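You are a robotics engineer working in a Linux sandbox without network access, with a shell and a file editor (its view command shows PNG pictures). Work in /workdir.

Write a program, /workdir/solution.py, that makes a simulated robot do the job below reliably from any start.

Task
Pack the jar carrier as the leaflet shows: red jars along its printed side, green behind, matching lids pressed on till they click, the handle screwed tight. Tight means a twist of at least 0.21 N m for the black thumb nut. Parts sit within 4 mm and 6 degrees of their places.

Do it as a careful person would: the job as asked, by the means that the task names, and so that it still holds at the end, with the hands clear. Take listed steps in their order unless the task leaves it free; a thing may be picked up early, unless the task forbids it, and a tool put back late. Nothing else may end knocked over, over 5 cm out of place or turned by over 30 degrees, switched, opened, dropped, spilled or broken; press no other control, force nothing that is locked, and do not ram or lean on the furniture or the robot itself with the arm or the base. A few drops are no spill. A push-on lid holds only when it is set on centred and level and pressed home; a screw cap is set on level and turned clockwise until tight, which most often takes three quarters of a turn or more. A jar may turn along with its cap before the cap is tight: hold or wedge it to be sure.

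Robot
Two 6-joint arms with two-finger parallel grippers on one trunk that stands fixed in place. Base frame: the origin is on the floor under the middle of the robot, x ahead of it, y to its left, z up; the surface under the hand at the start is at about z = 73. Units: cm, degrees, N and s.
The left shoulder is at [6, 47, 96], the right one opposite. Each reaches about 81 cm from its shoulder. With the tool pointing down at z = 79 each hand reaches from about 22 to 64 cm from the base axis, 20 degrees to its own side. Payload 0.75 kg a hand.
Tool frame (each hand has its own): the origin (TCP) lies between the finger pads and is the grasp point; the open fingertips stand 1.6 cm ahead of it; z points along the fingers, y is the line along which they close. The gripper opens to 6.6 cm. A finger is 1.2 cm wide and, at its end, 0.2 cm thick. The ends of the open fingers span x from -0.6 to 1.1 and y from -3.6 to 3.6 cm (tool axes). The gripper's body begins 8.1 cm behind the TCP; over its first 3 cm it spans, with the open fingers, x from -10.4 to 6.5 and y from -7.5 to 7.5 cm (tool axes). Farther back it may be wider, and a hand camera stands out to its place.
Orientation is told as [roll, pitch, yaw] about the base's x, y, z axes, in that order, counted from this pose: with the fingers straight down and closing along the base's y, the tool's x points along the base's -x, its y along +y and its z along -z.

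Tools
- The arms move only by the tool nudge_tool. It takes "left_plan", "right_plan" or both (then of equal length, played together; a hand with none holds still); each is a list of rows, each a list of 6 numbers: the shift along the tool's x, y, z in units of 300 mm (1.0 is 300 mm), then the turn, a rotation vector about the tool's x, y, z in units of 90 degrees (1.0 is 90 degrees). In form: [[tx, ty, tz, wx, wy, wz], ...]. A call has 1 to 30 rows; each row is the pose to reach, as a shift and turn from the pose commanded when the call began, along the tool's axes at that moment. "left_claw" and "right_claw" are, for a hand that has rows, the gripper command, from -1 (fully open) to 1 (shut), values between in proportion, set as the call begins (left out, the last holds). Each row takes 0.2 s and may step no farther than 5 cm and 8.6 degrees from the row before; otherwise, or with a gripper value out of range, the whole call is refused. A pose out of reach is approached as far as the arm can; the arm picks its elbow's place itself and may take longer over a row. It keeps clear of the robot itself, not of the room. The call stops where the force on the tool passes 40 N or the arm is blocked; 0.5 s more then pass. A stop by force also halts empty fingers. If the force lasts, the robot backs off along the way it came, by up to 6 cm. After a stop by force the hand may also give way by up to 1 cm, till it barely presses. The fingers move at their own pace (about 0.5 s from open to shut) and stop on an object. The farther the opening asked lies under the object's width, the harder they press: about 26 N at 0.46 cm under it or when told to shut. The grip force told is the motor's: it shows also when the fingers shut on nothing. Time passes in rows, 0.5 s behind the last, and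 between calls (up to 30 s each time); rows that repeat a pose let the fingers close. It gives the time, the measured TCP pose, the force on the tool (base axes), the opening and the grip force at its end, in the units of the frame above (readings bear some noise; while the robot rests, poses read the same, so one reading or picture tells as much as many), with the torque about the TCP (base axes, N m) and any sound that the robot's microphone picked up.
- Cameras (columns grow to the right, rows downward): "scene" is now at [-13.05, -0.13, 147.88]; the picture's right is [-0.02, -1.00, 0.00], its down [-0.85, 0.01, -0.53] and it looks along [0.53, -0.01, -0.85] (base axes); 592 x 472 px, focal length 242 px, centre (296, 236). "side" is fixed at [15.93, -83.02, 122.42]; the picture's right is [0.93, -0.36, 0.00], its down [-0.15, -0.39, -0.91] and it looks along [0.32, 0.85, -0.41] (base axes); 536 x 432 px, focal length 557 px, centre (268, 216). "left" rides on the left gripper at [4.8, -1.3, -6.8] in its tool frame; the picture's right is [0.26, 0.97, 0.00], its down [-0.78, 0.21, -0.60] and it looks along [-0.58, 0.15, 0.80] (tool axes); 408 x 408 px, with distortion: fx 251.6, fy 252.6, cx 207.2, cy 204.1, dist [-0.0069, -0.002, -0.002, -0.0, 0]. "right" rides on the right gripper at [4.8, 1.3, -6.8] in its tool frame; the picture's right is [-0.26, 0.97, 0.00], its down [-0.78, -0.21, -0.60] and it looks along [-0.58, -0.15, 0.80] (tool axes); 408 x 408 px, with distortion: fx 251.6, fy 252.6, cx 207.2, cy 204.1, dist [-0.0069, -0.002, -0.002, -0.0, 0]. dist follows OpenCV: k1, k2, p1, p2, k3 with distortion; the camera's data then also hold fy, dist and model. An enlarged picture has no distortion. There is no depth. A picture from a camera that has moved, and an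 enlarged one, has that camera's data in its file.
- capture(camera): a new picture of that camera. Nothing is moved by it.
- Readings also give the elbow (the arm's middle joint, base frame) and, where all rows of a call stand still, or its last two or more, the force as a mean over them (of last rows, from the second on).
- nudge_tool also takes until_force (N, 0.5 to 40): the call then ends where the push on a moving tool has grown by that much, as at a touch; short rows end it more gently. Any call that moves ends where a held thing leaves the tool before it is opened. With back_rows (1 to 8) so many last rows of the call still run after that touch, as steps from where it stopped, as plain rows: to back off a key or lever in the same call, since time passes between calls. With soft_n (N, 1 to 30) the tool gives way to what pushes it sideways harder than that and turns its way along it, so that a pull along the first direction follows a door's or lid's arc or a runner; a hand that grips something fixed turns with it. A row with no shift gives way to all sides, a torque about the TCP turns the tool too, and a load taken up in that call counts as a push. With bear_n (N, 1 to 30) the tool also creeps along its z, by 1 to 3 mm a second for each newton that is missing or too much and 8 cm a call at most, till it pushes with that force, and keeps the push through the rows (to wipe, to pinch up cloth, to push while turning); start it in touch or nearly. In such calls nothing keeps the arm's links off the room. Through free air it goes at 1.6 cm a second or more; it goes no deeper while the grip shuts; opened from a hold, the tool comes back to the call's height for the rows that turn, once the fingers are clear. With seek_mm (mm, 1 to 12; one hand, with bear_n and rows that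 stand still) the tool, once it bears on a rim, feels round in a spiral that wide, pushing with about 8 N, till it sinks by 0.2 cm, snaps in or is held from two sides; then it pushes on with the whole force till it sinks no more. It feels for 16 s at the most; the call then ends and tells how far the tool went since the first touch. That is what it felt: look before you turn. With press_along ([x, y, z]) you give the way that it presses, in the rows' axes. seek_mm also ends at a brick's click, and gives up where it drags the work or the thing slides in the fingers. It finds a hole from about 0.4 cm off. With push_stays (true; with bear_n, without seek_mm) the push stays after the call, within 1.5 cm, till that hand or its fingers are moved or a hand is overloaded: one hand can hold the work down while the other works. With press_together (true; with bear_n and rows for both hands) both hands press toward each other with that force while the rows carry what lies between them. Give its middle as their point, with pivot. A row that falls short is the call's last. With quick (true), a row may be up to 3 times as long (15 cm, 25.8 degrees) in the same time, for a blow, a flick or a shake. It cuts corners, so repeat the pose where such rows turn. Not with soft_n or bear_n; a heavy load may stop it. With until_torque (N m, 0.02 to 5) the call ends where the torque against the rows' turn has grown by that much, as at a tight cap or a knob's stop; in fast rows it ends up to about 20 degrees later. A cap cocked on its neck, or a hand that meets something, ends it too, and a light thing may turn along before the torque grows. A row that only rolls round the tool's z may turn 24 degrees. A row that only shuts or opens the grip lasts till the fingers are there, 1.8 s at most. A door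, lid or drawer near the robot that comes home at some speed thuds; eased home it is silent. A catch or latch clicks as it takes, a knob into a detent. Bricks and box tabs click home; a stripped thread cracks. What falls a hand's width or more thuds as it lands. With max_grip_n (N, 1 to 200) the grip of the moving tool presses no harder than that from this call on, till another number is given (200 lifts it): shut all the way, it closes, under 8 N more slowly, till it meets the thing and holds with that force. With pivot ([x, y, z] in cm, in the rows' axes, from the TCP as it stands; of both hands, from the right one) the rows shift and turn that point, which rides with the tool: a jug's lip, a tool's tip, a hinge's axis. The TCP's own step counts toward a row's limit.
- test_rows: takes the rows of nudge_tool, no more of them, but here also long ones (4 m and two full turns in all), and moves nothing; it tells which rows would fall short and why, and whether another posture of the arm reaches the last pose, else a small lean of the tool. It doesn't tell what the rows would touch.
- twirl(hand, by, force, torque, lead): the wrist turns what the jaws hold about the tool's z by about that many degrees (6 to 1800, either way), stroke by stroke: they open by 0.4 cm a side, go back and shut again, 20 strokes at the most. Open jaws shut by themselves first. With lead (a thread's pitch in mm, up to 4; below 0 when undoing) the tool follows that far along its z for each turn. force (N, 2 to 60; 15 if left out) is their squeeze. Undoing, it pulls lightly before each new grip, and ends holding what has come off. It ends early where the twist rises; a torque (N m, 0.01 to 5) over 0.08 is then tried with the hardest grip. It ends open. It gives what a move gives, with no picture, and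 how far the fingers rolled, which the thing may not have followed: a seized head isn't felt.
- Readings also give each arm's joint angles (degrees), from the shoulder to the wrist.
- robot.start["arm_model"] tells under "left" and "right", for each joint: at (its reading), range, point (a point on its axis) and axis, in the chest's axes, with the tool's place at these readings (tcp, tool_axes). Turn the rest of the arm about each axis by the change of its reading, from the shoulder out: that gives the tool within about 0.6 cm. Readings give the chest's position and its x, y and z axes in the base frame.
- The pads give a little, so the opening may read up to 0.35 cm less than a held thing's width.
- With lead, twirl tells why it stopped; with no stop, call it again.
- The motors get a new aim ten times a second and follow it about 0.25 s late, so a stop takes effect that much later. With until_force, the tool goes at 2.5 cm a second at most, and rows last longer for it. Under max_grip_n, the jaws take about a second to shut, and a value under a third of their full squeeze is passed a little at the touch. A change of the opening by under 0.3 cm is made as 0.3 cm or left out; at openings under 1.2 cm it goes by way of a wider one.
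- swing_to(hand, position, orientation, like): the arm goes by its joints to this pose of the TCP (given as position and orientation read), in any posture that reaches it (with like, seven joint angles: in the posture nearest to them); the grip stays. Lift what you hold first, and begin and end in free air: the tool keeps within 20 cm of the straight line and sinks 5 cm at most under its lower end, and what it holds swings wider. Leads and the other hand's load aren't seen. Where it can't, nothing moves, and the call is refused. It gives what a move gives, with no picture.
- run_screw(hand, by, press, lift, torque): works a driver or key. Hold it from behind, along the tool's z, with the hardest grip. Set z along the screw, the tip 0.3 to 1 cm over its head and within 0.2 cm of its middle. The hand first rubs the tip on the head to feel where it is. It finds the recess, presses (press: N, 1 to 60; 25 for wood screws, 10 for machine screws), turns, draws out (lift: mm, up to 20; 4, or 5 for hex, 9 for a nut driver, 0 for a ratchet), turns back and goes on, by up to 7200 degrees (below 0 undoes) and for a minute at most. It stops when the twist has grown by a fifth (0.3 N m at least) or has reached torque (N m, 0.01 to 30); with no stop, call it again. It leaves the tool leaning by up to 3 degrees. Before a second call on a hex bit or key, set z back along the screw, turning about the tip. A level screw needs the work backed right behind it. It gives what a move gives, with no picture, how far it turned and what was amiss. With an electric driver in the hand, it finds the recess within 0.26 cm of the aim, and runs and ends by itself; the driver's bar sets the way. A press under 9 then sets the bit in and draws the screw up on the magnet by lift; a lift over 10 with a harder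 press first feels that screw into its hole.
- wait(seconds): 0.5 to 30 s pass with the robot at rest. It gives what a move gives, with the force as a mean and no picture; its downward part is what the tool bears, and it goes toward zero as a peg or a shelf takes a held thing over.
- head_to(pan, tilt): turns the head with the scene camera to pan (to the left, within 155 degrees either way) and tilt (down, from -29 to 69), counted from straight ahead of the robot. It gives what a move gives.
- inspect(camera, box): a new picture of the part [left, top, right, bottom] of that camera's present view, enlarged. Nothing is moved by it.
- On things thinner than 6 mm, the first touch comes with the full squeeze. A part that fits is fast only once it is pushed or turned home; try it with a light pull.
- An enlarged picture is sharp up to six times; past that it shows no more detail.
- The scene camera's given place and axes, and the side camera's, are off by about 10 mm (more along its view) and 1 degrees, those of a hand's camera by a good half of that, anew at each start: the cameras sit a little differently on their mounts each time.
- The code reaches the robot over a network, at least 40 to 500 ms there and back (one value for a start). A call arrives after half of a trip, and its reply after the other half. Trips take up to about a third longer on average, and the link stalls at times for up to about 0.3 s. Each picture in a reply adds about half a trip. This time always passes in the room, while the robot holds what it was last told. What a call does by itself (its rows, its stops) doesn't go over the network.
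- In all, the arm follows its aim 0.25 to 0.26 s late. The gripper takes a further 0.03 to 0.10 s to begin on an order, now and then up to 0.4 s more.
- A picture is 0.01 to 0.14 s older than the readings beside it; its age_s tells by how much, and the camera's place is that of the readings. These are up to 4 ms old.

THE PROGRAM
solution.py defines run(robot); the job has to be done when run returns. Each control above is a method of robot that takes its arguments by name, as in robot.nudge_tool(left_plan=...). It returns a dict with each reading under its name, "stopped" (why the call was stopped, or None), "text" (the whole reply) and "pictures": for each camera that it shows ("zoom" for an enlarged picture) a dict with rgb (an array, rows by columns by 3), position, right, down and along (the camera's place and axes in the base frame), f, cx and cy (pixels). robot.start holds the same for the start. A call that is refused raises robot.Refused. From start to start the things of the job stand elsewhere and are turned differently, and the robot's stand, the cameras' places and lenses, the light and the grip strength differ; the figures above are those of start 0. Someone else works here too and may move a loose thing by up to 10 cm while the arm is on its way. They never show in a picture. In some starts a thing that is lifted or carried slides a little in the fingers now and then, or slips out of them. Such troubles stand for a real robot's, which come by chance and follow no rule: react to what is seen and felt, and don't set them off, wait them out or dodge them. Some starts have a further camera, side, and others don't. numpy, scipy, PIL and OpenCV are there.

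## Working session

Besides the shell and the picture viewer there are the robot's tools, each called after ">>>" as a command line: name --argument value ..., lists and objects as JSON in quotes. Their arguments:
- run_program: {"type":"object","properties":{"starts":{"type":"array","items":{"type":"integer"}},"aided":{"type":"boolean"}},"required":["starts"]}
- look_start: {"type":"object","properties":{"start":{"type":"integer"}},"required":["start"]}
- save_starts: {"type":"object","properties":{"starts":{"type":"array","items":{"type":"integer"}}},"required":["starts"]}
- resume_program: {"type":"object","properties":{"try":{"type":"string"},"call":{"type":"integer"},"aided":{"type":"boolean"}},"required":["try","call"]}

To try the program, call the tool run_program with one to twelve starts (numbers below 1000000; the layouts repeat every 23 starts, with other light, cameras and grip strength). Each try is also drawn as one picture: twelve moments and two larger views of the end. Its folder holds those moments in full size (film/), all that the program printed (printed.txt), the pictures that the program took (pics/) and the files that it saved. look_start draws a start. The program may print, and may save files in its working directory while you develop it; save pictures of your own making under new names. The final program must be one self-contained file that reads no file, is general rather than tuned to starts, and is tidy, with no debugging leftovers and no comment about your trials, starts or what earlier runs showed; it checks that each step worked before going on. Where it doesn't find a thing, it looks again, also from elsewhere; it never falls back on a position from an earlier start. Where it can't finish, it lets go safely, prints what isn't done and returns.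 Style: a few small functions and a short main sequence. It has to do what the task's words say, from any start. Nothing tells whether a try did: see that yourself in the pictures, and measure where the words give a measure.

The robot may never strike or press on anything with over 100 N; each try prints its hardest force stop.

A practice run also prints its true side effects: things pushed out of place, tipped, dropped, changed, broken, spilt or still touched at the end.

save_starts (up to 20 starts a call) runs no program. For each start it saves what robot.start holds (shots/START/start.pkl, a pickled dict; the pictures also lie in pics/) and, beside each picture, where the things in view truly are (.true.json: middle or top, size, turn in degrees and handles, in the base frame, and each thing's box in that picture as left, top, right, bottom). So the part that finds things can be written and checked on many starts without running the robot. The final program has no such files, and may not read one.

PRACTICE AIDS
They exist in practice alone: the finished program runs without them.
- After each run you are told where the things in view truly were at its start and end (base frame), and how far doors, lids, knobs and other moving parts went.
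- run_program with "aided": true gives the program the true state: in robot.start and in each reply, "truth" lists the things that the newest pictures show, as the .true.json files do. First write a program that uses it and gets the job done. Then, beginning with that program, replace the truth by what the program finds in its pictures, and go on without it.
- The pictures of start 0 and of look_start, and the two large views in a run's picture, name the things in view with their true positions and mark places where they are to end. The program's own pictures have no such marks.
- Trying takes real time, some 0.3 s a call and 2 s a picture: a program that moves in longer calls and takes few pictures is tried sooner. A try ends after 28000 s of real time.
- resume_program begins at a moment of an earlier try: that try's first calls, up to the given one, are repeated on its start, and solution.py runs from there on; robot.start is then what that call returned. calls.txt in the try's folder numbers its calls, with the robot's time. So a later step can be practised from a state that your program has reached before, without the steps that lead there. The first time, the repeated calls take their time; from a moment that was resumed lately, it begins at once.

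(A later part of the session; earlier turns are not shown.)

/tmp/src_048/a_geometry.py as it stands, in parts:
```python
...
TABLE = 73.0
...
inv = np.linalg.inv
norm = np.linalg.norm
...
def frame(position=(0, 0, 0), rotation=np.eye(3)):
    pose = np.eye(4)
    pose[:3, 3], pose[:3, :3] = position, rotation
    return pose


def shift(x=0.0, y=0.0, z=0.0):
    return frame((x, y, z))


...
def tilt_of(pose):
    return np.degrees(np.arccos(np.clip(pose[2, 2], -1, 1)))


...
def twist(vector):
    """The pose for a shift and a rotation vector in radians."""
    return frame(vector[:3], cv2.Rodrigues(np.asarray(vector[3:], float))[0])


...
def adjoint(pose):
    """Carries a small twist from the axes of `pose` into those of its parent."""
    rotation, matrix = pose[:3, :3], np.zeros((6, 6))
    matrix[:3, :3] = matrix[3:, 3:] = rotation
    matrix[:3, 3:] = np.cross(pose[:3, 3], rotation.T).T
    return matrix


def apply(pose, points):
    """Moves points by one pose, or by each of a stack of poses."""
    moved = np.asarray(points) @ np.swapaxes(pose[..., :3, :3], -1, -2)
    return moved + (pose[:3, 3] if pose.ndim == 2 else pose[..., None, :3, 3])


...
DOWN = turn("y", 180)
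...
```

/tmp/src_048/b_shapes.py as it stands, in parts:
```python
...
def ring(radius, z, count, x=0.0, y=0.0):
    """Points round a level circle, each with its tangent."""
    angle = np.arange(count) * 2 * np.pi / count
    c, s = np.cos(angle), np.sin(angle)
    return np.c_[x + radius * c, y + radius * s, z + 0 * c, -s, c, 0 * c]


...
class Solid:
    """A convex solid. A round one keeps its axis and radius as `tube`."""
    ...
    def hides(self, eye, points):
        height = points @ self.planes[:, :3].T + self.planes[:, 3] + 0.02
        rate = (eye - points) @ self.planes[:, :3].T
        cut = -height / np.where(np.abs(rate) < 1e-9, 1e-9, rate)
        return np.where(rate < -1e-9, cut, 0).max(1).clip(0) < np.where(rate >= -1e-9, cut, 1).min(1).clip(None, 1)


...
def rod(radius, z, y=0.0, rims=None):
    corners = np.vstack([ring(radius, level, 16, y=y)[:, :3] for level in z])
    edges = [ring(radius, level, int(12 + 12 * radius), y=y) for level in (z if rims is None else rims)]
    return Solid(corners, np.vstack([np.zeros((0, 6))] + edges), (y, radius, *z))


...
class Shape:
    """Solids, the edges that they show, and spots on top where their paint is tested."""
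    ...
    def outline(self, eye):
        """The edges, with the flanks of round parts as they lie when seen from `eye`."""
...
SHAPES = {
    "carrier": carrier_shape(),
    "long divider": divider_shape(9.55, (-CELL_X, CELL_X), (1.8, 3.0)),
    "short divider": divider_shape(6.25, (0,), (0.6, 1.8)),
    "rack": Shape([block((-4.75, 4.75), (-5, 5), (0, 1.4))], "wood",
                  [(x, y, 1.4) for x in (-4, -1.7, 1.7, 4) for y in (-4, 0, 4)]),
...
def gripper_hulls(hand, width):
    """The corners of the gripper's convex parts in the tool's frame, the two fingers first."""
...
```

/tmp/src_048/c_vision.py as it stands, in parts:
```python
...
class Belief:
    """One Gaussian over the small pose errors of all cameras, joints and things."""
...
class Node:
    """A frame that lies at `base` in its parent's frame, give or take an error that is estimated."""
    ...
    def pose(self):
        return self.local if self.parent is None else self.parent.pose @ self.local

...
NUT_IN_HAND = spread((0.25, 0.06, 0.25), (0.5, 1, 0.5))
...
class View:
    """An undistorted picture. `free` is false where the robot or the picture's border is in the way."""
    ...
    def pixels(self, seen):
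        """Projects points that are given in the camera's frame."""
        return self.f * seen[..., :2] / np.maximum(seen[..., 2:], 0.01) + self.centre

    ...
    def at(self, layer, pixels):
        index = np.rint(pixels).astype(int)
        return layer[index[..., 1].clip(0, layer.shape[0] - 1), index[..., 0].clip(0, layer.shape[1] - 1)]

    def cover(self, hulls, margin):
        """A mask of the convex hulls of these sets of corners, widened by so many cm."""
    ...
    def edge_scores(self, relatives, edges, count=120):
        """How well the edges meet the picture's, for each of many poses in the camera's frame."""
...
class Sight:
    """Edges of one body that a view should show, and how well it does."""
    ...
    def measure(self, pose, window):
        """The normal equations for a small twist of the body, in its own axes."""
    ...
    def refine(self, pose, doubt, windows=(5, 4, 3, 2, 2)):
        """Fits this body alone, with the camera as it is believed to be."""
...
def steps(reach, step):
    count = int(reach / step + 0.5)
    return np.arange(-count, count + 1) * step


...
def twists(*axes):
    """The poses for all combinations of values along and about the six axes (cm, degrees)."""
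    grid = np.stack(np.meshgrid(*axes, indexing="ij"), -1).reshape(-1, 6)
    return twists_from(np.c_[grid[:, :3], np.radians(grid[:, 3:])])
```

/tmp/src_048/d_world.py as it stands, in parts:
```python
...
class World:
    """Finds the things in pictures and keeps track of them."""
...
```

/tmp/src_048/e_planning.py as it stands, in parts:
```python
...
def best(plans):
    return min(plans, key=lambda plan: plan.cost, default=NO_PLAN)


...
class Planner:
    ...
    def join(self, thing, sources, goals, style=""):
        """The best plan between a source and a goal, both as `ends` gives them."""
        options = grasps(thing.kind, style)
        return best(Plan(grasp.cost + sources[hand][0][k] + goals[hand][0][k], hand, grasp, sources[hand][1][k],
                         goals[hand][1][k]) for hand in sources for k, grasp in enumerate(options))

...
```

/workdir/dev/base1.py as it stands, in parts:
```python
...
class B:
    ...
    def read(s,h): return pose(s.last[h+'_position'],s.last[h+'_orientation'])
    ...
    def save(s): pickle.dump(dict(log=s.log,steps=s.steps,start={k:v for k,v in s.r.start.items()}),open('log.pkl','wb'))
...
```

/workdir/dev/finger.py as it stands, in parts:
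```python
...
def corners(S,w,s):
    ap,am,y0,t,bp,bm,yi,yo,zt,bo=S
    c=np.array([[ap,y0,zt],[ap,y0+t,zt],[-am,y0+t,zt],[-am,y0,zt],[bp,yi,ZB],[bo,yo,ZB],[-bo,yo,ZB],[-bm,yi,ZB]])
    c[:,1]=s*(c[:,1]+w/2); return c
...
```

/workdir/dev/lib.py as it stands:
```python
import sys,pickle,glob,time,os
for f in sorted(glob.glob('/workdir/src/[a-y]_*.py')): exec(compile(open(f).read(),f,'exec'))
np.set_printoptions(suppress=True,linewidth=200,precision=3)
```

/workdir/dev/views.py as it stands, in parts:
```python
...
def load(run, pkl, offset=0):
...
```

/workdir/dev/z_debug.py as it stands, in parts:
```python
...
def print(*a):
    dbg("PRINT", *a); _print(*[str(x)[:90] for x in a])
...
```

View /tmp/m131.png

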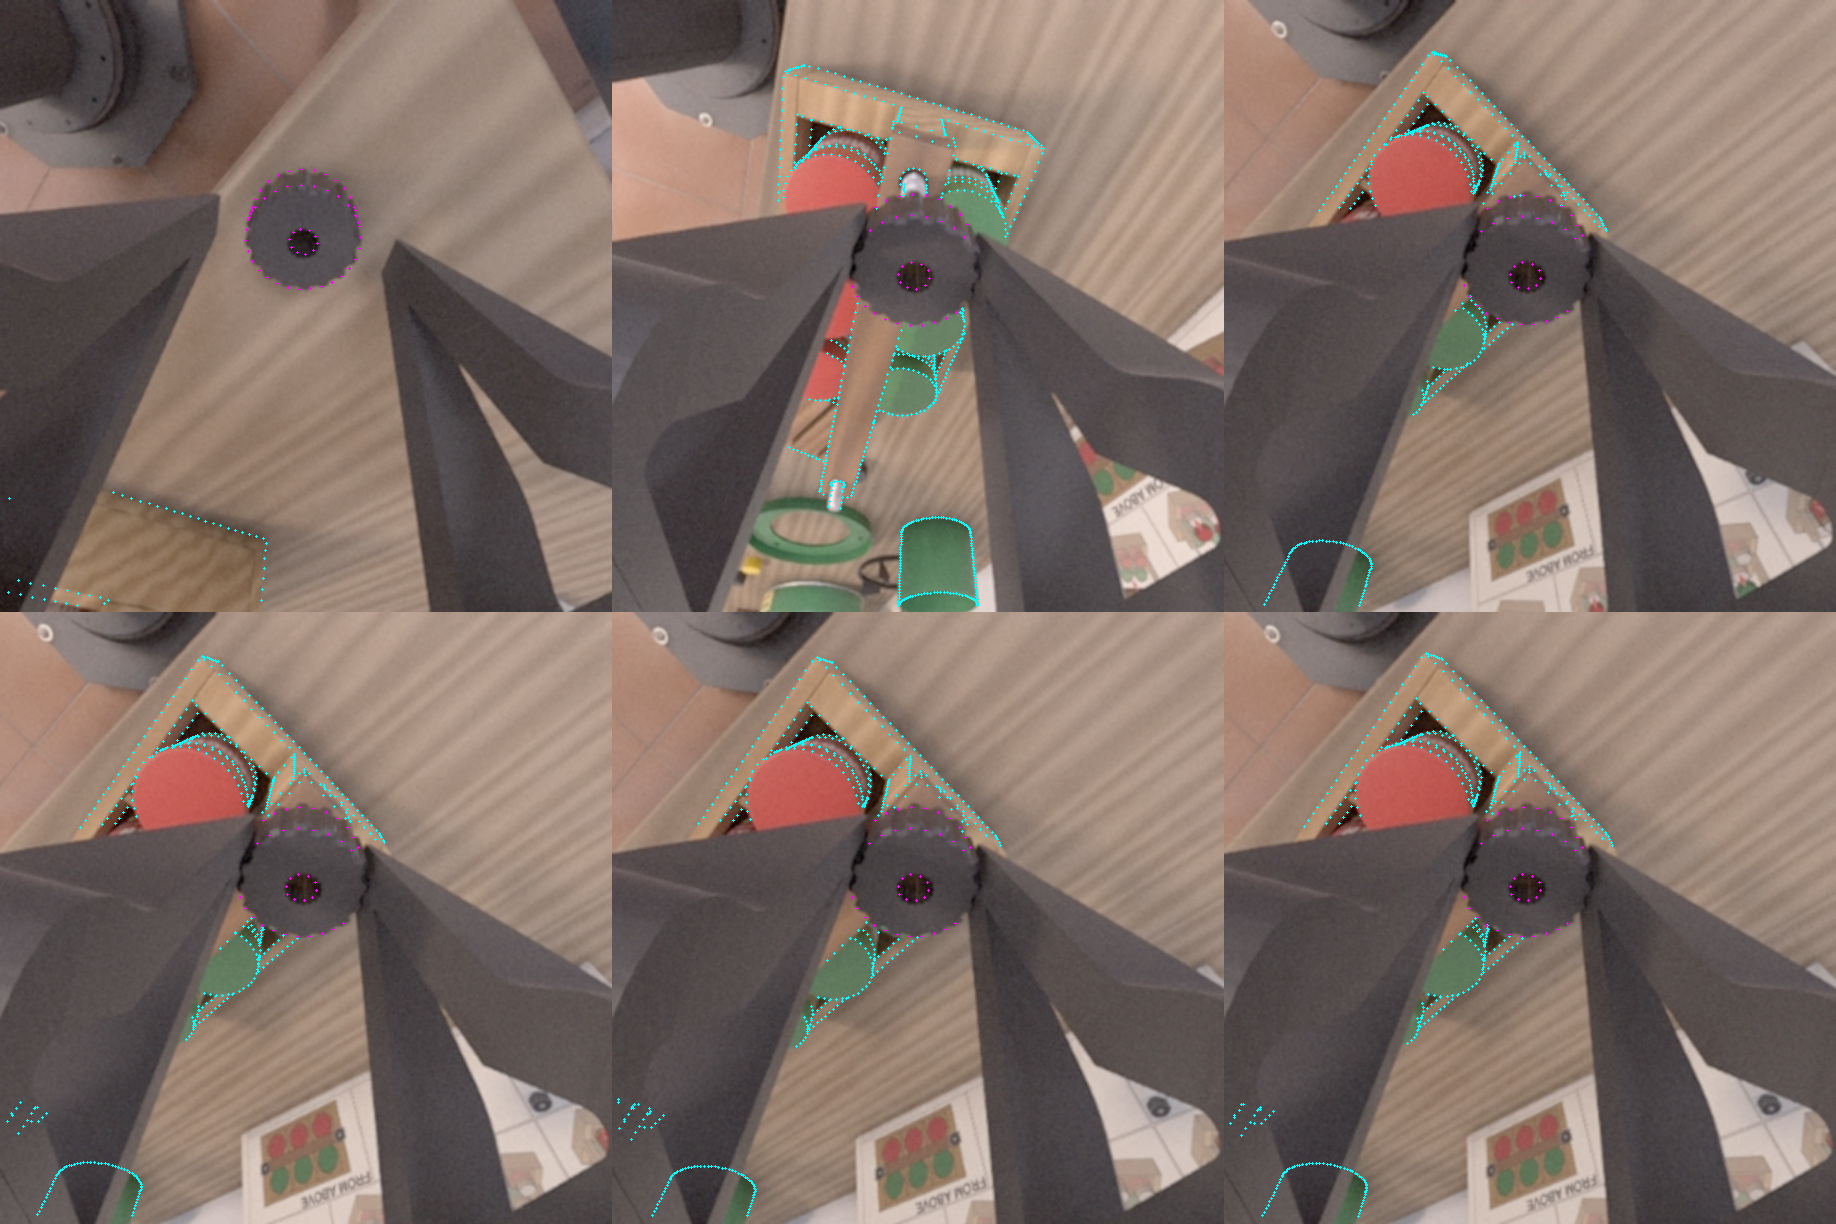

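```bash
cd /workdir; export OMP_NUM_THREADS=1 OPENBLAS_NUM_THREADS=1; cat > /tmp/c.py <<'E'
exec(open('/workdir/dev/lib.py').read())
import re
rows=[]
for d in sorted(glob.glob('/workdir/runs/04[0-7]_start*')):
    fs=sorted(glob.glob(d+'/o*_left.pkl')+glob.glob(d+'/o*_right.pkl'),key=lambda f:int(os.path.basename(f)[1:].split('_')[0]))
    seq=[]
    for f in fs+[None]:
        held=None
        if f:
            o=pickle.load(open(f,'rb')); hand=f[:-4].split('_')[-1]
            held=[p for k,p,h in o['things'] if k=='nut' and h]
        if held:
            T=o['tools'][hand][0]; seq.append((f,hand,(inv(T)@held[0])[:3,3],180-tilt_of(T),held[0][2,3]-TABLE))
        elif seq:
            rows.append((d,seq)); seq=[]
for d,seq in rows:
    if seq[-1][4]>10: print(d[-12:],seq[0][1][0],len(seq),'lean %.0f'%seq[-1][3],' '.join(f'({s[2][0]:.2f},{s[2][2]:.2f})' for s in (seq[0],seq[-1])),end=' | ')
pickle.dump(rows,open('/tmp/nutrows.pkl','wb')); print(len(rows))
E
python3 /tmp/c.py; sed -n 55,85p src/e_planning.py
```

```text
046_start112 l 3 lean 7 (-0.06,1.96) (-0.06,1.93) | 046_start112 r 4 lean 1 (-0.11,2.11) (-0.23,2.29) | 046_start113 l 3 lean 4 (-0.11,2.05) (-0.16,2.23) | 046_start113 r 5 lean 0 (-0.25,2.00) (-0.29,2.13) | 046_start114 l 3 lean 0 (0.00,2.10) (-0.03,2.11) | 046_start114 r 2 lean 0 (-0.43,2.05) (-0.43,2.05) | 046_start115 l 4 lean 0 (-0.22,1.89) (-0.29,1.98) | 046_start115 r 3 lean 0 (0.09,2.23) (0.09,2.23) | 046_start116 l 3 lean 0 (0.02,2.09) (0.01,2.07) | 046_start116 r 2 lean 0 (-0.06,2.07) (-0.06,2.07) | 046_start117 l 3 lean 0 (-0.13,2.14) (-0.20,2.19) | 046_start117 r 2 lean 0 (-0.12,1.99) (-0.12,1.99) | 046_start118 l 2 lean 0 (-0.05,1.92) (-0.05,1.92) | 046_start118 r 2 lean 0 (-0.06,2.13) (-0.06,2.13) | 046_start119 l 2 lean 1 (-0.28,2.00) (-0.28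,1.99) | 046_start119 r 2 lean 0 (-0.04,2.00) (-0.04,2.00) | 046_start120 l 2 lean 0 (-0.13,1.94) (-0.13,1.94) | 046_start120 r 6 lean 5 (-0.54,2.20) (-0.39,2.08) | 046_start121 l 4 lean 0 (-0.02,1.97) (-0.15,1.93) | 046_start121 r 2 lean 0 (-0.01,2.21) (-0.08,2.21) | 046_start122 l 4 lean 6 (0.03,2.02) (-0.10,2.11) | 046_start122 r 3 lean 1 (-0.19,2.11) (-0.21,2.12) | 046_start123 l 5 lean 1 (-0.22,2.42) (-0.21,2.39) | 046_start123 r 3 lean 6 (-0.09,2.32) (-0.09,2.32) | 47
    if style == "side" and SHAPES[kind].round:
        return [Grasp(face @ pinch(0, 0, low, 0, way * lean), WIDTHS[kind], 0) for way in (-1, 1) for lean in FLAT_LEANS
                for face, low in ((np.eye(4), LOWS[kind][0]), (SHAPES[kind].on_head, 0.25))]
    if style == "side":
        spots = [(0.8, y, 1.1, heading, 1.6, 0.15 * y * y) for y in (-4, -2, 0, 2, 4) for heading in (-90, 90)]
    elif style == "drag":
        spots = [(-1.0, y, SHAPES[kind].height, 0, 6.6, 0) for y in (-4.2, 4.2)]
    elif kind == "carrier":
        spots = [(-6.75, y, 2.7, heading, 0.8, 0.1 * abs(y)) for y in (-7, -5, -2, 0, 2, 5, 7) for heading in (-90, 90)]
        spots += [(x, y, 2.7, 0, 1.8, 1.5) for x in (-5.2, -4) for y in (-STUD_Y, STUD_Y)]
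        spots += [(0, y, 8.0, heading, 2.2, 2.5) for y in (-STUD_Y, STUD_Y) for heading in (-90, 90)]
    elif SHAPES[kind].round:
        spots = [(-PAD_X * (kind == "nut"), 0, low, 0, WIDTHS[kind], 2.0 * (low - LOWS[kind][0])) for low in LOWS[kind]]
    else:
        offsets = {"handle": range(-4, 3), "long divider": range(-3, 4), "short divider": (-4.5, -3.7, -3, -2, -1.2)}
        spots = [(0, y, 0.25 if kind == "handle" else 1.8, 90, WIDTHS[kind], 0.08 * y * y) for y in offsets[kind]]
    return [Grasp(inv(rest) @ pinch(x, y, low, heading, lean), width, cost + lean / 25 + (lean / 35) ** 4)
            for x, y, low, heading, width, cost in spots for lean in ((0,) if style == "upright" else LEANS)]


def stances(kind, pose):
    """The poses in which a thing looks just the same."""
    step = 360 if kind == "carrier" else 15 if SHAPES[kind].round else 180
    return np.array([pose @ turn("z", angle) for angle in range(0, 360, step)])


@functools.cache
def gripper_points(hand, width):
    """Points on the gripper, and the room that each of them needs."""
    hulls = gripper_hulls(hand, width)
    fingers = np.vstack([np.vstack([corners, skin(corners, 0.45)]) for corners in hulls[:2]])
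```

```bash
cd /workdir; export OMP_NUM_THREADS=1 OPENBLAS_NUM_THREADS=1; cat > /tmp/d.py <<'E'
exec(open('/workdir/dev/lib.py').read())
import json
from PIL import Image
rows=pickle.load(open('/tmp/nutrows.pkl','rb'))
B=Belief(); data=[]
def load(path):
    p=json.load(open(path[:-4]+'.json')); p['rgb']=np.array(Image.open(path).convert('RGB')); return p
for d,seq in rows:
    if seq[-1][4]<10: continue
    allp=sorted([f for f in glob.glob(d+'/pics/*.png') if not os.path.basename(f).startswith('000')])
    for f,hand,*_ in (seq[0],seq[-1]):
        o=pickle.load(open(f,'rb'))
        c=[q for q in allp if q.endswith(hand+'.png')]
        # picture whose reading is nearest
        T,wd=o['tools'][hand]
        cands=[q for q in allp[o['pic']-3:o['pic']+200] if q.endswith(hand+'.png')]
        k=[q for q in allp if q.endswith(('left.png','right.png','zoom.png','scene.png'))]
        data.append((d,f,hand,o,k))
out=[]
for d,f,hand,o,k in data:
    # pictures of nudge calls are not saved by number: count only those of capture/inspect
    q=k[o['pic']]
    if not q.endswith(hand+'.png'): print('mismatch',q,hand); continue
    T,wd=o['tools'][hand]; nut=[p for kk,p,h in o['things'] if kk=='nut' and h][0]
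    out.append((d[-3:]+hand[0],load(q),inv(T)@o['cam'],inv(T)@nut,wd,hand))
pickle.dump(out,open('/tmp/nutpics.pkl','wb')); print(len(out))
im=[cv2.resize(o[1]['rgb'][100:260,120:290],None,fx=1,fy=1) for o in out[:48]]
while len(im)%12: im.append(im[0]*0)
im=np.vstack([np.hstack(im[i:i+12]) for i in range(0,len(im),12)]); Image.fromarray((255*(im/255.)**0.6).astype(np.uint8)).save('/tmp/m131.png')
E
python3 /tmp/d.py 2>&1 | tail -8
```

```text
48
```

View /tmp/m131.png

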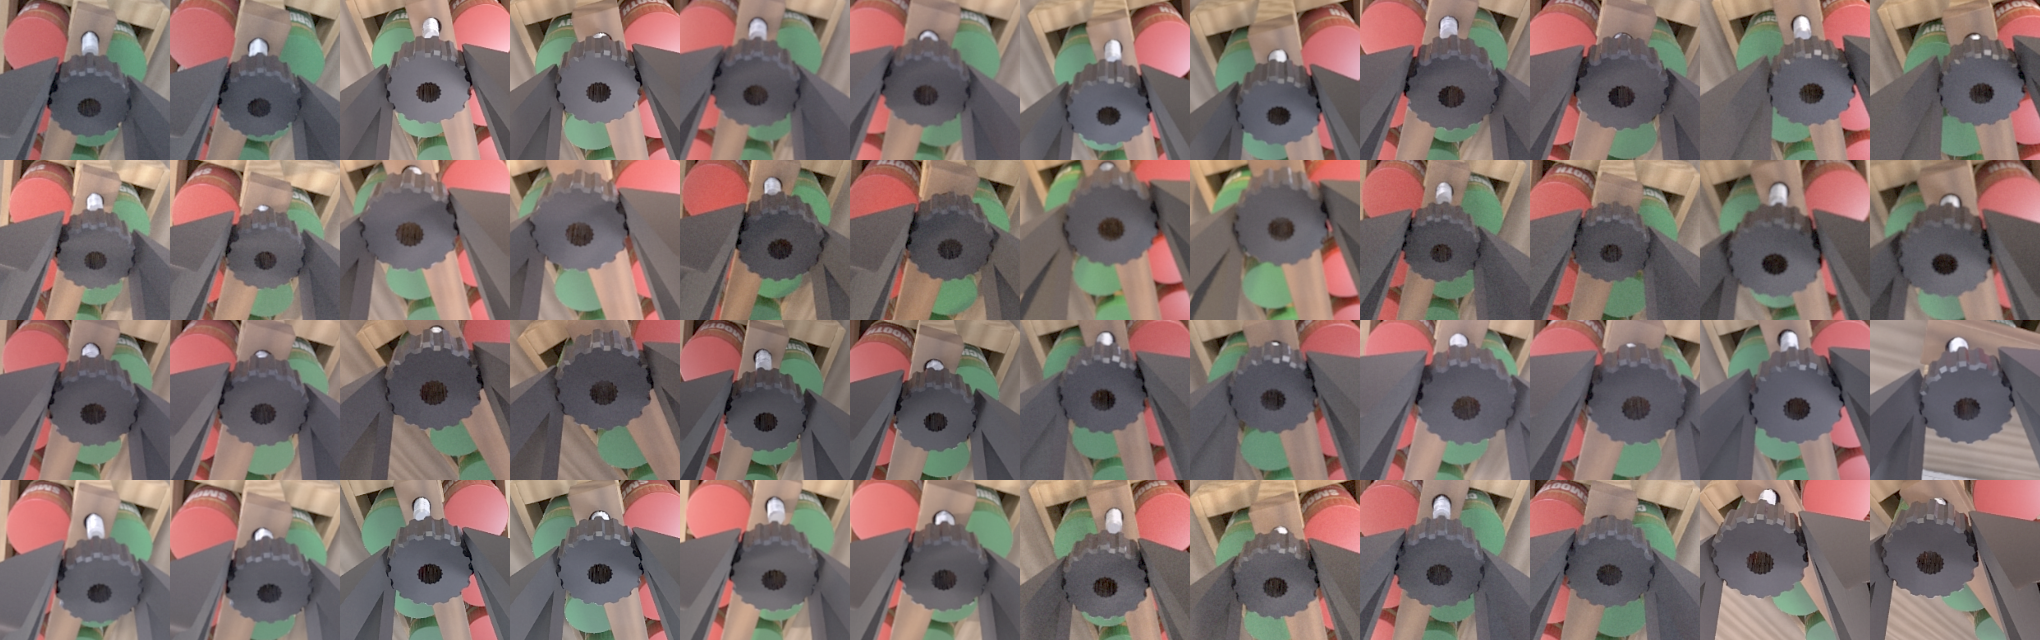

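```bash
cd /workdir; export OMP_NUM_THREADS=1 OPENBLAS_NUM_THREADS=1; cat > /tmp/e.py <<'E'
exec(open('/workdir/dev/lib.py').read())
import json
from PIL import Image
data=pickle.load(open('/tmp/nutpics.pkl','rb'))
start=pickle.load(open('/workdir/shots/131/start.pkl','rb'))
w=World(start); H=w.hands['left']; mount=H.camera.base@twist(np.array([0.021,0.5,0.212,-0.002,0.009,0.001]))
for n in ('597','600','603','607'):
    p=json.load(open(f'/workdir/runs/048_start131/pics/{n}_left.json')); p['rgb']=np.array(Image.open(f'/workdir/runs/048_start131/pics/{n}_left.png').convert('RGB'))
    data.append(('131l',p,mount,shift(-0.18,0,2.15)@DOWN,2.8,'left'))
B=Belief()
def shape(r,nr,nh,rh=0.36):
    big=Solid(SHAPES['nut'].solids[0].corners,np.vstack([ring(r,z,nr) for z in (0.6,1.8)]),(0,1.47,0.6,1.8))
    s=Shape([big,rod(0.9,(0,0.6),rims=(0,))],'black',ring(0.9,1.8,8),[ring(rh,1.8,nh)])
    if r<1.47: s.solids[0]=Solid(np.vstack([ring(r,z,16)[:,:3] for z in (0.6,1.8)]),big.edges,(0,r,0.6,1.8))
    return s
views=[]
for name,p,cam,loc,wd,hand in data:
    v=View(p,Node(B,None,cam,np.zeros((6,6)))); v.free&=~v.cover(gripper_hulls(hand,wd)[:4],0.15); views.append(v)
def sight(v,sh,pose):
    e=sh.outline(apply(inv(pose),v.camera.pose[:3,3])); pts=apply(pose,e[:,:3])
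    seen=apply(inv(v.camera.pose),pts); ok=v.at(v.free,v.pixels(seen)); eye=apply(inv(pose),v.camera.pose[:3,3])
    ok&=~np.any([s.hides(eye,e[:,:3]) for s in sh.solids],0)
    return Sight(v,None,e[ok])
if __name__=='__main__':
  for cfg in ((1.47,29,10),(1.43,29,10),(1.40,29,10),(1.43,58,20),(1.40,58,20),(1.43,29,10,0.39),(1.40,29,10,0.39),(1.43,58,20,0.39)):
    sh=shape(*cfg); S=[];Z=[]
    for (name,p,cam,loc,wd,hand),v in zip(data,views):
        ray=apply(loc,(0,0,1.5))-cam[:3,3]; ray/=ray[2]; row=[]
        for dz in np.arange(-1,1.6,0.25):
            P=shift(*(ray*(2.1+dz-loc[2,3])))@loc; s=sight(v,sh,P)
            side=np.array([ray[2],0,-ray[0]]); side/=norm(side); a=np.c_[np.r_[inv(P)[:3,:3]@side,0,0,0],np.r_[inv(P)[:3,:3]@(0,1,0),0,0,0]]
            s.refine(P,a@np.diag([0.2**2,0.06**2])@a.T); row.append(s.support)
        S.append(row)
        c=adjoint(inv(loc)); P=loc
        for _ in range(3): P=sight(v,sh,P).refine(P,c@NUT_IN_HAND@c.T)
        Z.append(P[:3,3])
    S=np.array(S); Z=np.array(Z); best=np.arange(-1,1.6,0.25)[S.argmax(1)]
    print(cfg,'mean',S.mean(0).round(2),'argmax %.2f±%.2f'%(best.mean(),best.std()),'z %.2f±%.2f x %.2f±%.2f'%(Z[:48,2].mean(),Z[:48,2].std(),Z[:48,0].mean(),Z[:48,0].std()),'131',Z[48:,2].round(2)); print('      131:',S[48:].mean(0).round(2))
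E
time python3 /tmp/e.py
```

```text
(1.47, 29, 10) mean [0.39 0.44 0.41 0.44 0.51 0.5  0.44 0.36 0.36 0.35 0.31] argmax 0.03±0.36 z 2.14±0.11 x -0.18±0.13 131 [2.45 2.26 2.33 2.33]
      131: [0.37 0.61 0.47 0.51 0.44 0.5  0.57 0.44 0.4  0.4  0.41]
(1.43, 29, 10) mean [0.39 0.45 0.46 0.49 0.5  0.43 0.38 0.34 0.35 0.32 0.31] argmax -0.21±0.40 z 2.00±0.11 x -0.09±0.12 131 [2.27 2.25 2.25 2.18]
      131: [0.46 0.52 0.53 0.5  0.47 0.57 0.46 0.4  0.38 0.4  0.41]
(1.4, 29, 10) mean [0.42 0.44 0.49 0.52 0.48 0.4  0.35 0.35 0.32 0.31 0.3 ] argmax -0.34±0.30 z 1.89±0.11 x -0.02±0.12 131 [2.14 2.12 2.12 2.1 ]
      131: [0.51 0.5  0.55 0.4  0.55 0.53 0.31 0.42 0.38 0.43 0.36]
(1.43, 58, 20) mean [0.4  0.44 0.45 0.49 0.51 0.44 0.37 0.33 0.34 0.31 0.31] argmax -0.15±0.33 z 1.99±0.10 x -0.08±0.13 131 [2.28 2.23 2.26 2.13]
      131: [0.52 0.49 0.51 0.46 0.47 0.54 0.47 0.38 0.39 0.39 0.42]
(1.4, 58, 20) mean [0.42 0.44 0.48 0.52 0.48 0.41 0.35 0.34 0.33 0.31 0.3 ] argmax -0.21±0.32 z 1.87±0.10 x -0.01±0.13 131 [2.13 2.08 2.13 2.05]
      131: [0.49 0.52 0.52 0.45 0.51 0.54 0.32 0.38 0.41 0.41 0.34]
(1.43, 29, 10, 0.39) mean [0.29 0.36 0.45 0.54 0.56 0.47 0.43 0.35 0.34 0.31 0.3 ] argmax -0.03±0.21 z 2.00±0.11 x -0.09±0.13 131 [2.25 2.25 2.23 2.22]
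      131: [0.35 0.42 0.5  0.53 0.59 0.65 0.42 0.45 0.43 0.38 0.38]
(1.4, 29, 10, 0.39) mean [0.29 0.36 0.49 0.59 0.56 0.47 0.39 0.33 0.29 0.3  0.3 ] argmax -0.16±0.19 z 1.89±0.10 x -0.02±0.13 131 [2.12 2.11 2.1  2.1 ]
      131: [0.34 0.39 0.47 0.47 0.7  0.52 0.38 0.43 0.4  0.43 0.31]
(1.43, 58, 20, 0.39) mean [0.28 0.36 0.45 0.53 0.58 0.48 0.42 0.35 0.33 0.3  0.29] argmax -0.04±0.21 z 1.99±0.10 x -0.08±0.13 131 [2.25 2.21 2.24 2.19]
      131: [0.36 0.38 0.46 0.54 0.61 0.64 0.44 0.45 0.43 0.39 0.38]
real	0m23.198s
user	0m22.885s
sys	0m0.147s
```

```bash
cd /workdir; export OMP_NUM_THREADS=1 OPENBLAS_NUM_THREADS=1; cat > /tmp/f.py <<'E'
src=open('/tmp/e.py').read().split("if __name__")[0]; exec(src)
rnd=np.random.default_rng(1)
def refind(v,sh,P,across,pitch):
    s=sight(v,sh,P); s.measure(P,2); c=adjoint(inv(P)); play=c@NUT_IN_HAND@c.T
    poses=twists(steps(across,0.15),0,steps(2.0,0.15),0,steps(pitch,2),0)@P
    poses=poses[np.argsort(-v.edge_scores(inv(v.camera.pose)@poses,s.edges))[:3000]]; fits=[]; tries=6
    while len(poses) and tries:
        t=sight(v,sh,poses[0]); q=t.refine(poses[0],play); fits.append((t.support,q))
        ends=apply(poses,sh.corners[[0,-1]]); poses,tries=poses[norm(ends-ends[0],axis=2).max(1)>0.45],tries-1
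    f=max(fits,key=lambda f:f[0])
    return f[1] if f[0]>=max(s.support+0.15,0.58) else None
def track(v,sh,P,*a):
    c=adjoint(inv(P)); play=c@NUT_IN_HAND@c.T*(0.25+1/9)
    s=sight(v,sh,P); Q=s.refine(P,play)
    if s.support<=0.5: Q=P
    if s.support<0.75:
        R=refind(v,sh,Q,*a)
        if R is not None:
            s=sight(v,sh,R); Q=s.refine(R,play*3)
            if s.support<=0.5: Q=R
    return Q
for r,rh in ((1.47,0.36),(1.47,0.39),(1.47,0.41),(1.455,0.40)):
  sh=shape(r,29,10,rh); T=[]
  for (name,p,cam,loc,wd,hand),v in zip(data,views):
    c=adjoint(inv(loc)); P=frame(loc[:3,3],DOWN[:3,:3]) if False else loc
    for _ in range(3): s=sight(v,sh,P); P=s.refine(P,c@NUT_IN_HAND@c.T)
    T.append((P,s.support))
  print((r,rh),'support %.2f'%np.mean([t[1] for t in T]),'z %.2f'%np.mean([t[0][2,3] for t in T]))
  if rh==0.41: continue
  for a in ((1.5,8),(0.3,0)) if rh==0.36 else ((0.3,0),):
    for slide in (0,0.7):
        E=[]
        for (P,_),v,d in zip(T,views,data):
            if d[0]=='131l': P=shift(-0.18,0,2.15)@DOWN
            for k in range(2 if d[0]!='131l' else 6):
                Q=shift(rnd.normal()*0.15,rnd.normal()*0.03,rnd.normal()*0.15-slide)@P
                for _ in range(2): Q=track(v,sh,Q,*a)
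                E.append((Q-P)[:3,3])
        E=np.array(E); print('   ',a,'slide',slide,'rms',np.sqrt((E**2).mean(0)).round(2),'|z|>0.4:',(abs(E[:,2])>0.4).sum(),'|x|>0.3:',(abs(E[:,0])>0.3).sum(),'of',len(E),'max',abs(E).max(0).round(2))
E
time python3 /tmp/f.py
```

```text
(1.47, 0.36) support 0.53 z 2.16
    (1.5, 8) slide 0 rms [0.17 0.03 0.2 ] |z|>0.4: 6 |x|>0.3: 9 of 120 max [0.73 0.08 0.87]
    (1.5, 8) slide 0.7 rms [0.21 0.03 0.62] |z|>0.4: 76 |x|>0.3: 11 of 120 max [0.78 0.08 1.11]
    (0.3, 0) slide 0 rms [0.14 0.03 0.16] |z|>0.4: 3 |x|>0.3: 6 of 120 max [0.4  0.08 0.7 ]
    (0.3, 0) slide 0.7 rms [0.13 0.03 0.58] |z|>0.4: 75 |x|>0.3: 1 of 120 max [0.31 0.09 0.99]
(1.47, 0.39) support 0.61 z 2.15
    (0.3, 0) slide 0 rms [0.08 0.02 0.19] |z|>0.4: 1 |x|>0.3: 0 of 120 max [0.25 0.06 1.55]
    (0.3, 0) slide 0.7 rms [0.09 0.02 0.3 ] |z|>0.4: 18 |x|>0.3: 2 of 120 max [0.45 0.06 0.96]
(1.47, 0.41) support 0.67 z 2.17
(1.455, 0.4) support 0.67 z 2.11
    (0.3, 0) slide 0 rms [0.07 0.02 0.09] |z|>0.4: 0 |x|>0.3: 0 of 120 max [0.26 0.05 0.24]
    (0.3, 0) slide 0.7 rms [0.07 0.02 0.23] |z|>0.4: 7 |x|>0.3: 0 of 120 max [0.29 0.06 1.47]
real	1m4.862s
user	1m3.923s
sys	0m0.760s
```

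```bash
cd /workdir; export OMP_NUM_THREADS=1 OPENBLAS_NUM_THREADS=1; python3 - <<'E'
s=open('/tmp/f.py').read()
s=s.replace("for r,rh in ((1.47,0.36),(1.47,0.39),(1.47,0.41),(1.455,0.40)):","for r,rh,nh in eval(sys.argv[1]):").replace("shape(r,29,10,rh)","shape(r,29,nh,rh)").replace("  if rh==0.41: continue\n","").replace("print((r,rh)","print((r,rh,nh)").replace("steps(2.0,0.15)","steps(1.2,0.15)")
open('/tmp/f.py','w').write(s)
E
python3 /tmp/f.py "((1.47,0.41,10),(1.47,0.41,18),(1.47,0.425,18))" > /tmp/f1.txt & python3 /tmp/f.py "((1.455,0.41,10),(1.455,0.41,18),(1.455,0.425,18))" > /tmp/f2.txt; wait; cat /tmp/f1.txt /tmp/f2.txt; cat runs/048_start128/printed.txt; sed -n '585,625p' runs/048_start128/calls.txt | tr '\n' ';'; echo; grep -cE "capture|inspect" <(head -597 runs/048_start128/calls.txt)
```

```text
(1.47, 0.41, 10) support 0.67 z 2.17
    (0.3, 0) slide 0 rms [0.08 0.02 0.11] |z|>0.4: 0 |x|>0.3: 0 of 120 max [0.22 0.06 0.28]
    (0.3, 0) slide 0.7 rms [0.08 0.03 0.14] |z|>0.4: 2 |x|>0.3: 0 of 120 max [0.27 0.06 0.53]
(1.47, 0.41, 18) support 0.74 z 2.18
    (0.3, 0) slide 0 rms [0.07 0.02 0.1 ] |z|>0.4: 0 |x|>0.3: 0 of 120 max [0.16 0.06 0.26]
    (0.3, 0) slide 0.7 rms [0.07 0.02 0.11] |z|>0.4: 0 |x|>0.3: 0 of 120 max [0.16 0.06 0.26]
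(1.47, 0.425, 18) support 0.72 z 2.21
    (0.3, 0) slide 0 rms [0.08 0.03 0.12] |z|>0.4: 0 |x|>0.3: 0 of 120 max [0.19 0.06 0.29]
    (0.3, 0) slide 0.7 rms [0.08 0.03 0.13] |z|>0.4: 0 |x|>0.3: 0 of 120 max [0.17 0.06 0.29]
(1.455, 0.41, 10) support 0.67 z 2.12
    (0.3, 0) slide 0 rms [0.06 0.02 0.09] |z|>0.4: 0 |x|>0.3: 0 of 120 max [0.16 0.05 0.21]
    (0.3, 0) slide 0.7 rms [0.06 0.02 0.15] |z|>0.4: 3 |x|>0.3: 0 of 120 max [0.13 0.05 0.95]
(1.455, 0.41, 18) support 0.74 z 2.13
    (0.3, 0) slide 0 rms [0.06 0.02 0.08] |z|>0.4: 0 |x|>0.3: 0 of 120 max [0.14 0.05 0.2 ]
    (0.3, 0) slide 0.7 rms [0.06 0.02 0.09] |z|>0.4: 0 |x|>0.3: 0 of 120 max [0.12 0.05 0.2 ]
(1.455, 0.425, 18) support 0.72 z 2.16
    (0.3, 0) slide 0 rms [0.08 0.02 0.1 ] |z|>0.4: 0 |x|>0.3: 1 of 120 max [0.43 0.05 0.23]
    (0.3, 0) slide 0.7 rms [0.07 0.02 0.14] |z|>0.4: 2 |x|>0.3: 1 of 120 max [0.32 0.06 0.74]
Looking again: the nut has been moved
Looking again: stopped in row 10 (right hand): the force on the tool passed its limit at 47 N (the readings are from after the stop); the commanded pose is now the measured one
The carrier is packed.
585 961.4 s nudge_tool;586 965.1 s nudge_tool;587 966.7 s nudge_tool;588 966.8 s capture;589 970.6 s nudge_tool;590 970.7 s capture;591 974.0 s nudge_tool;592 982.6 s nudge_tool;593 986.0 s nudge_tool;594 987.2 s nudge_tool;595 988.4 s nudge_tool;596 989.5 s nudge_tool;597 990.7 s nudge_tool;598 991.9 s nudge_tool;599 993.2 s nudge_tool;600 994.8 s nudge_tool;601 997.2 s nudge_tool;602 997.3 s inspect;603 998.0 s capture;604 1018.5 s nudge_tool;605 1019.3 s swing_to;606 1023.1 s nudge_tool;607 1023.1 s inspect;608 1023.4 s capture;609 1027.5 s nudge_tool;610 1027.5 s capture;611 1032.3 s nudge_tool;612 1033.7 s nudge_tool;613 1036.1 s nudge_tool;614 1037.9 s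 nudge_tool;615 1039.9 s nudge_tool;616 1040.0 s inspect;617 1040.7 s capture;618 1064.3 s nudge_tool;619 1067.5 s nudge_tool;620 1068.3 s swing_to;621 1068.4 s inspect;622 1068.5 s inspect;623 1068.6 s inspect;624 1088.5 s nudge_tool;625 1088.5 s inspect;
252
```

```bash
cd /workdir; export OMP_NUM_THREADS=1 OPENBLAS_NUM_THREADS=1; python3 - <<'E'
from PIL import Image, ImageDraw
import glob,os,re
D='runs/048_start128/'
calls=[l.split() for l in open(D+'calls.txt')]
pc=[c for c in calls if c[3] in('capture','inspect')]
k=sorted(f for f in glob.glob(D+'pics/*.png') if not os.path.basename(f).startswith('000'))
print(len(pc),len(k))
sel=[(c,f) for c,f in zip(pc,k) if 600<=int(c[0])<=632]
W=400
im=Image.new('RGB',(W*5,W*3))
for i,(c,f) in enumerate(sel[:15]):
    p=Image.open(f).convert('RGB'); p.thumbnail((W,W))
    ImageDraw.Draw(p).text((4,4),f'{c[0]} {c[1]} {os.path.basename(f)}',fill=(255,255,0))
    im.paste(p,((i%5)*W,(i//5)*W))
im.save('/tmp/m131.png')
E
awk '{if ($2-p>9 || $4=="swing_to") printf "%s; ", $0; p=$2}' runs/048_start128/calls.txt; echo; cat dev/t_survey.py; cat dev/par.sh; ls shots | wc -l
```

```text
305 305
2 3.6 s swing_to; 3 6.1 s swing_to; 8 20.1 s capture; 10 33.4 s nudge_tool; 71 135.6 s nudge_tool; 224 398.0 s nudge_tool; 353 593.2 s nudge_tool; 604 1018.5 s nudge_tool; 605 1019.3 s swing_to; 618 1064.3 s nudge_tool; 620 1068.3 s swing_to; 624 1088.5 s nudge_tool; 758 1334.7 s swing_to; 
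exec(open('dev/tools.py').read())
if __name__=='__main__':
  for n in map(int,sys.argv[1:]):
    L,w,V=load(n); t0=time.time()
    w.level_camera(V[:2]); w.survey(V[:2],V[2])
    print(n,len(w.known()),errs(w,L['start']['truth']),round(time.time()-t0,1),'s',end=' | ')
    cv2.imwrite(f'/tmp/det{n}.png',overlay(V[2],w)[120:380,:,::-1])
    pickle.dump(w,open(f'/tmp/w{n}.pkl','wb'))
    sup=w.update(V[:2]); print(*[f'{k[:5]} {min([sup.get(t,0) for t in w.known(k)]+[1]):.2f}' for k in COUNTS])
#!/bin/bash
# usage: par.sh script  -> runs on starts 0-19 in two halves
export OMP_NUM_THREADS=1 OPENBLAS_NUM_THREADS=1
python3 $1 0 1 2 3 4 5 6 7 8 9 > /tmp/o1 2>&1 &
python3 $1 10 11 12 13 14 15 16 17 18 19 > /tmp/o2 2>&1; wait; cat /tmp/o1 /tmp/o2 | sed 's/\b0\././g'
21
```

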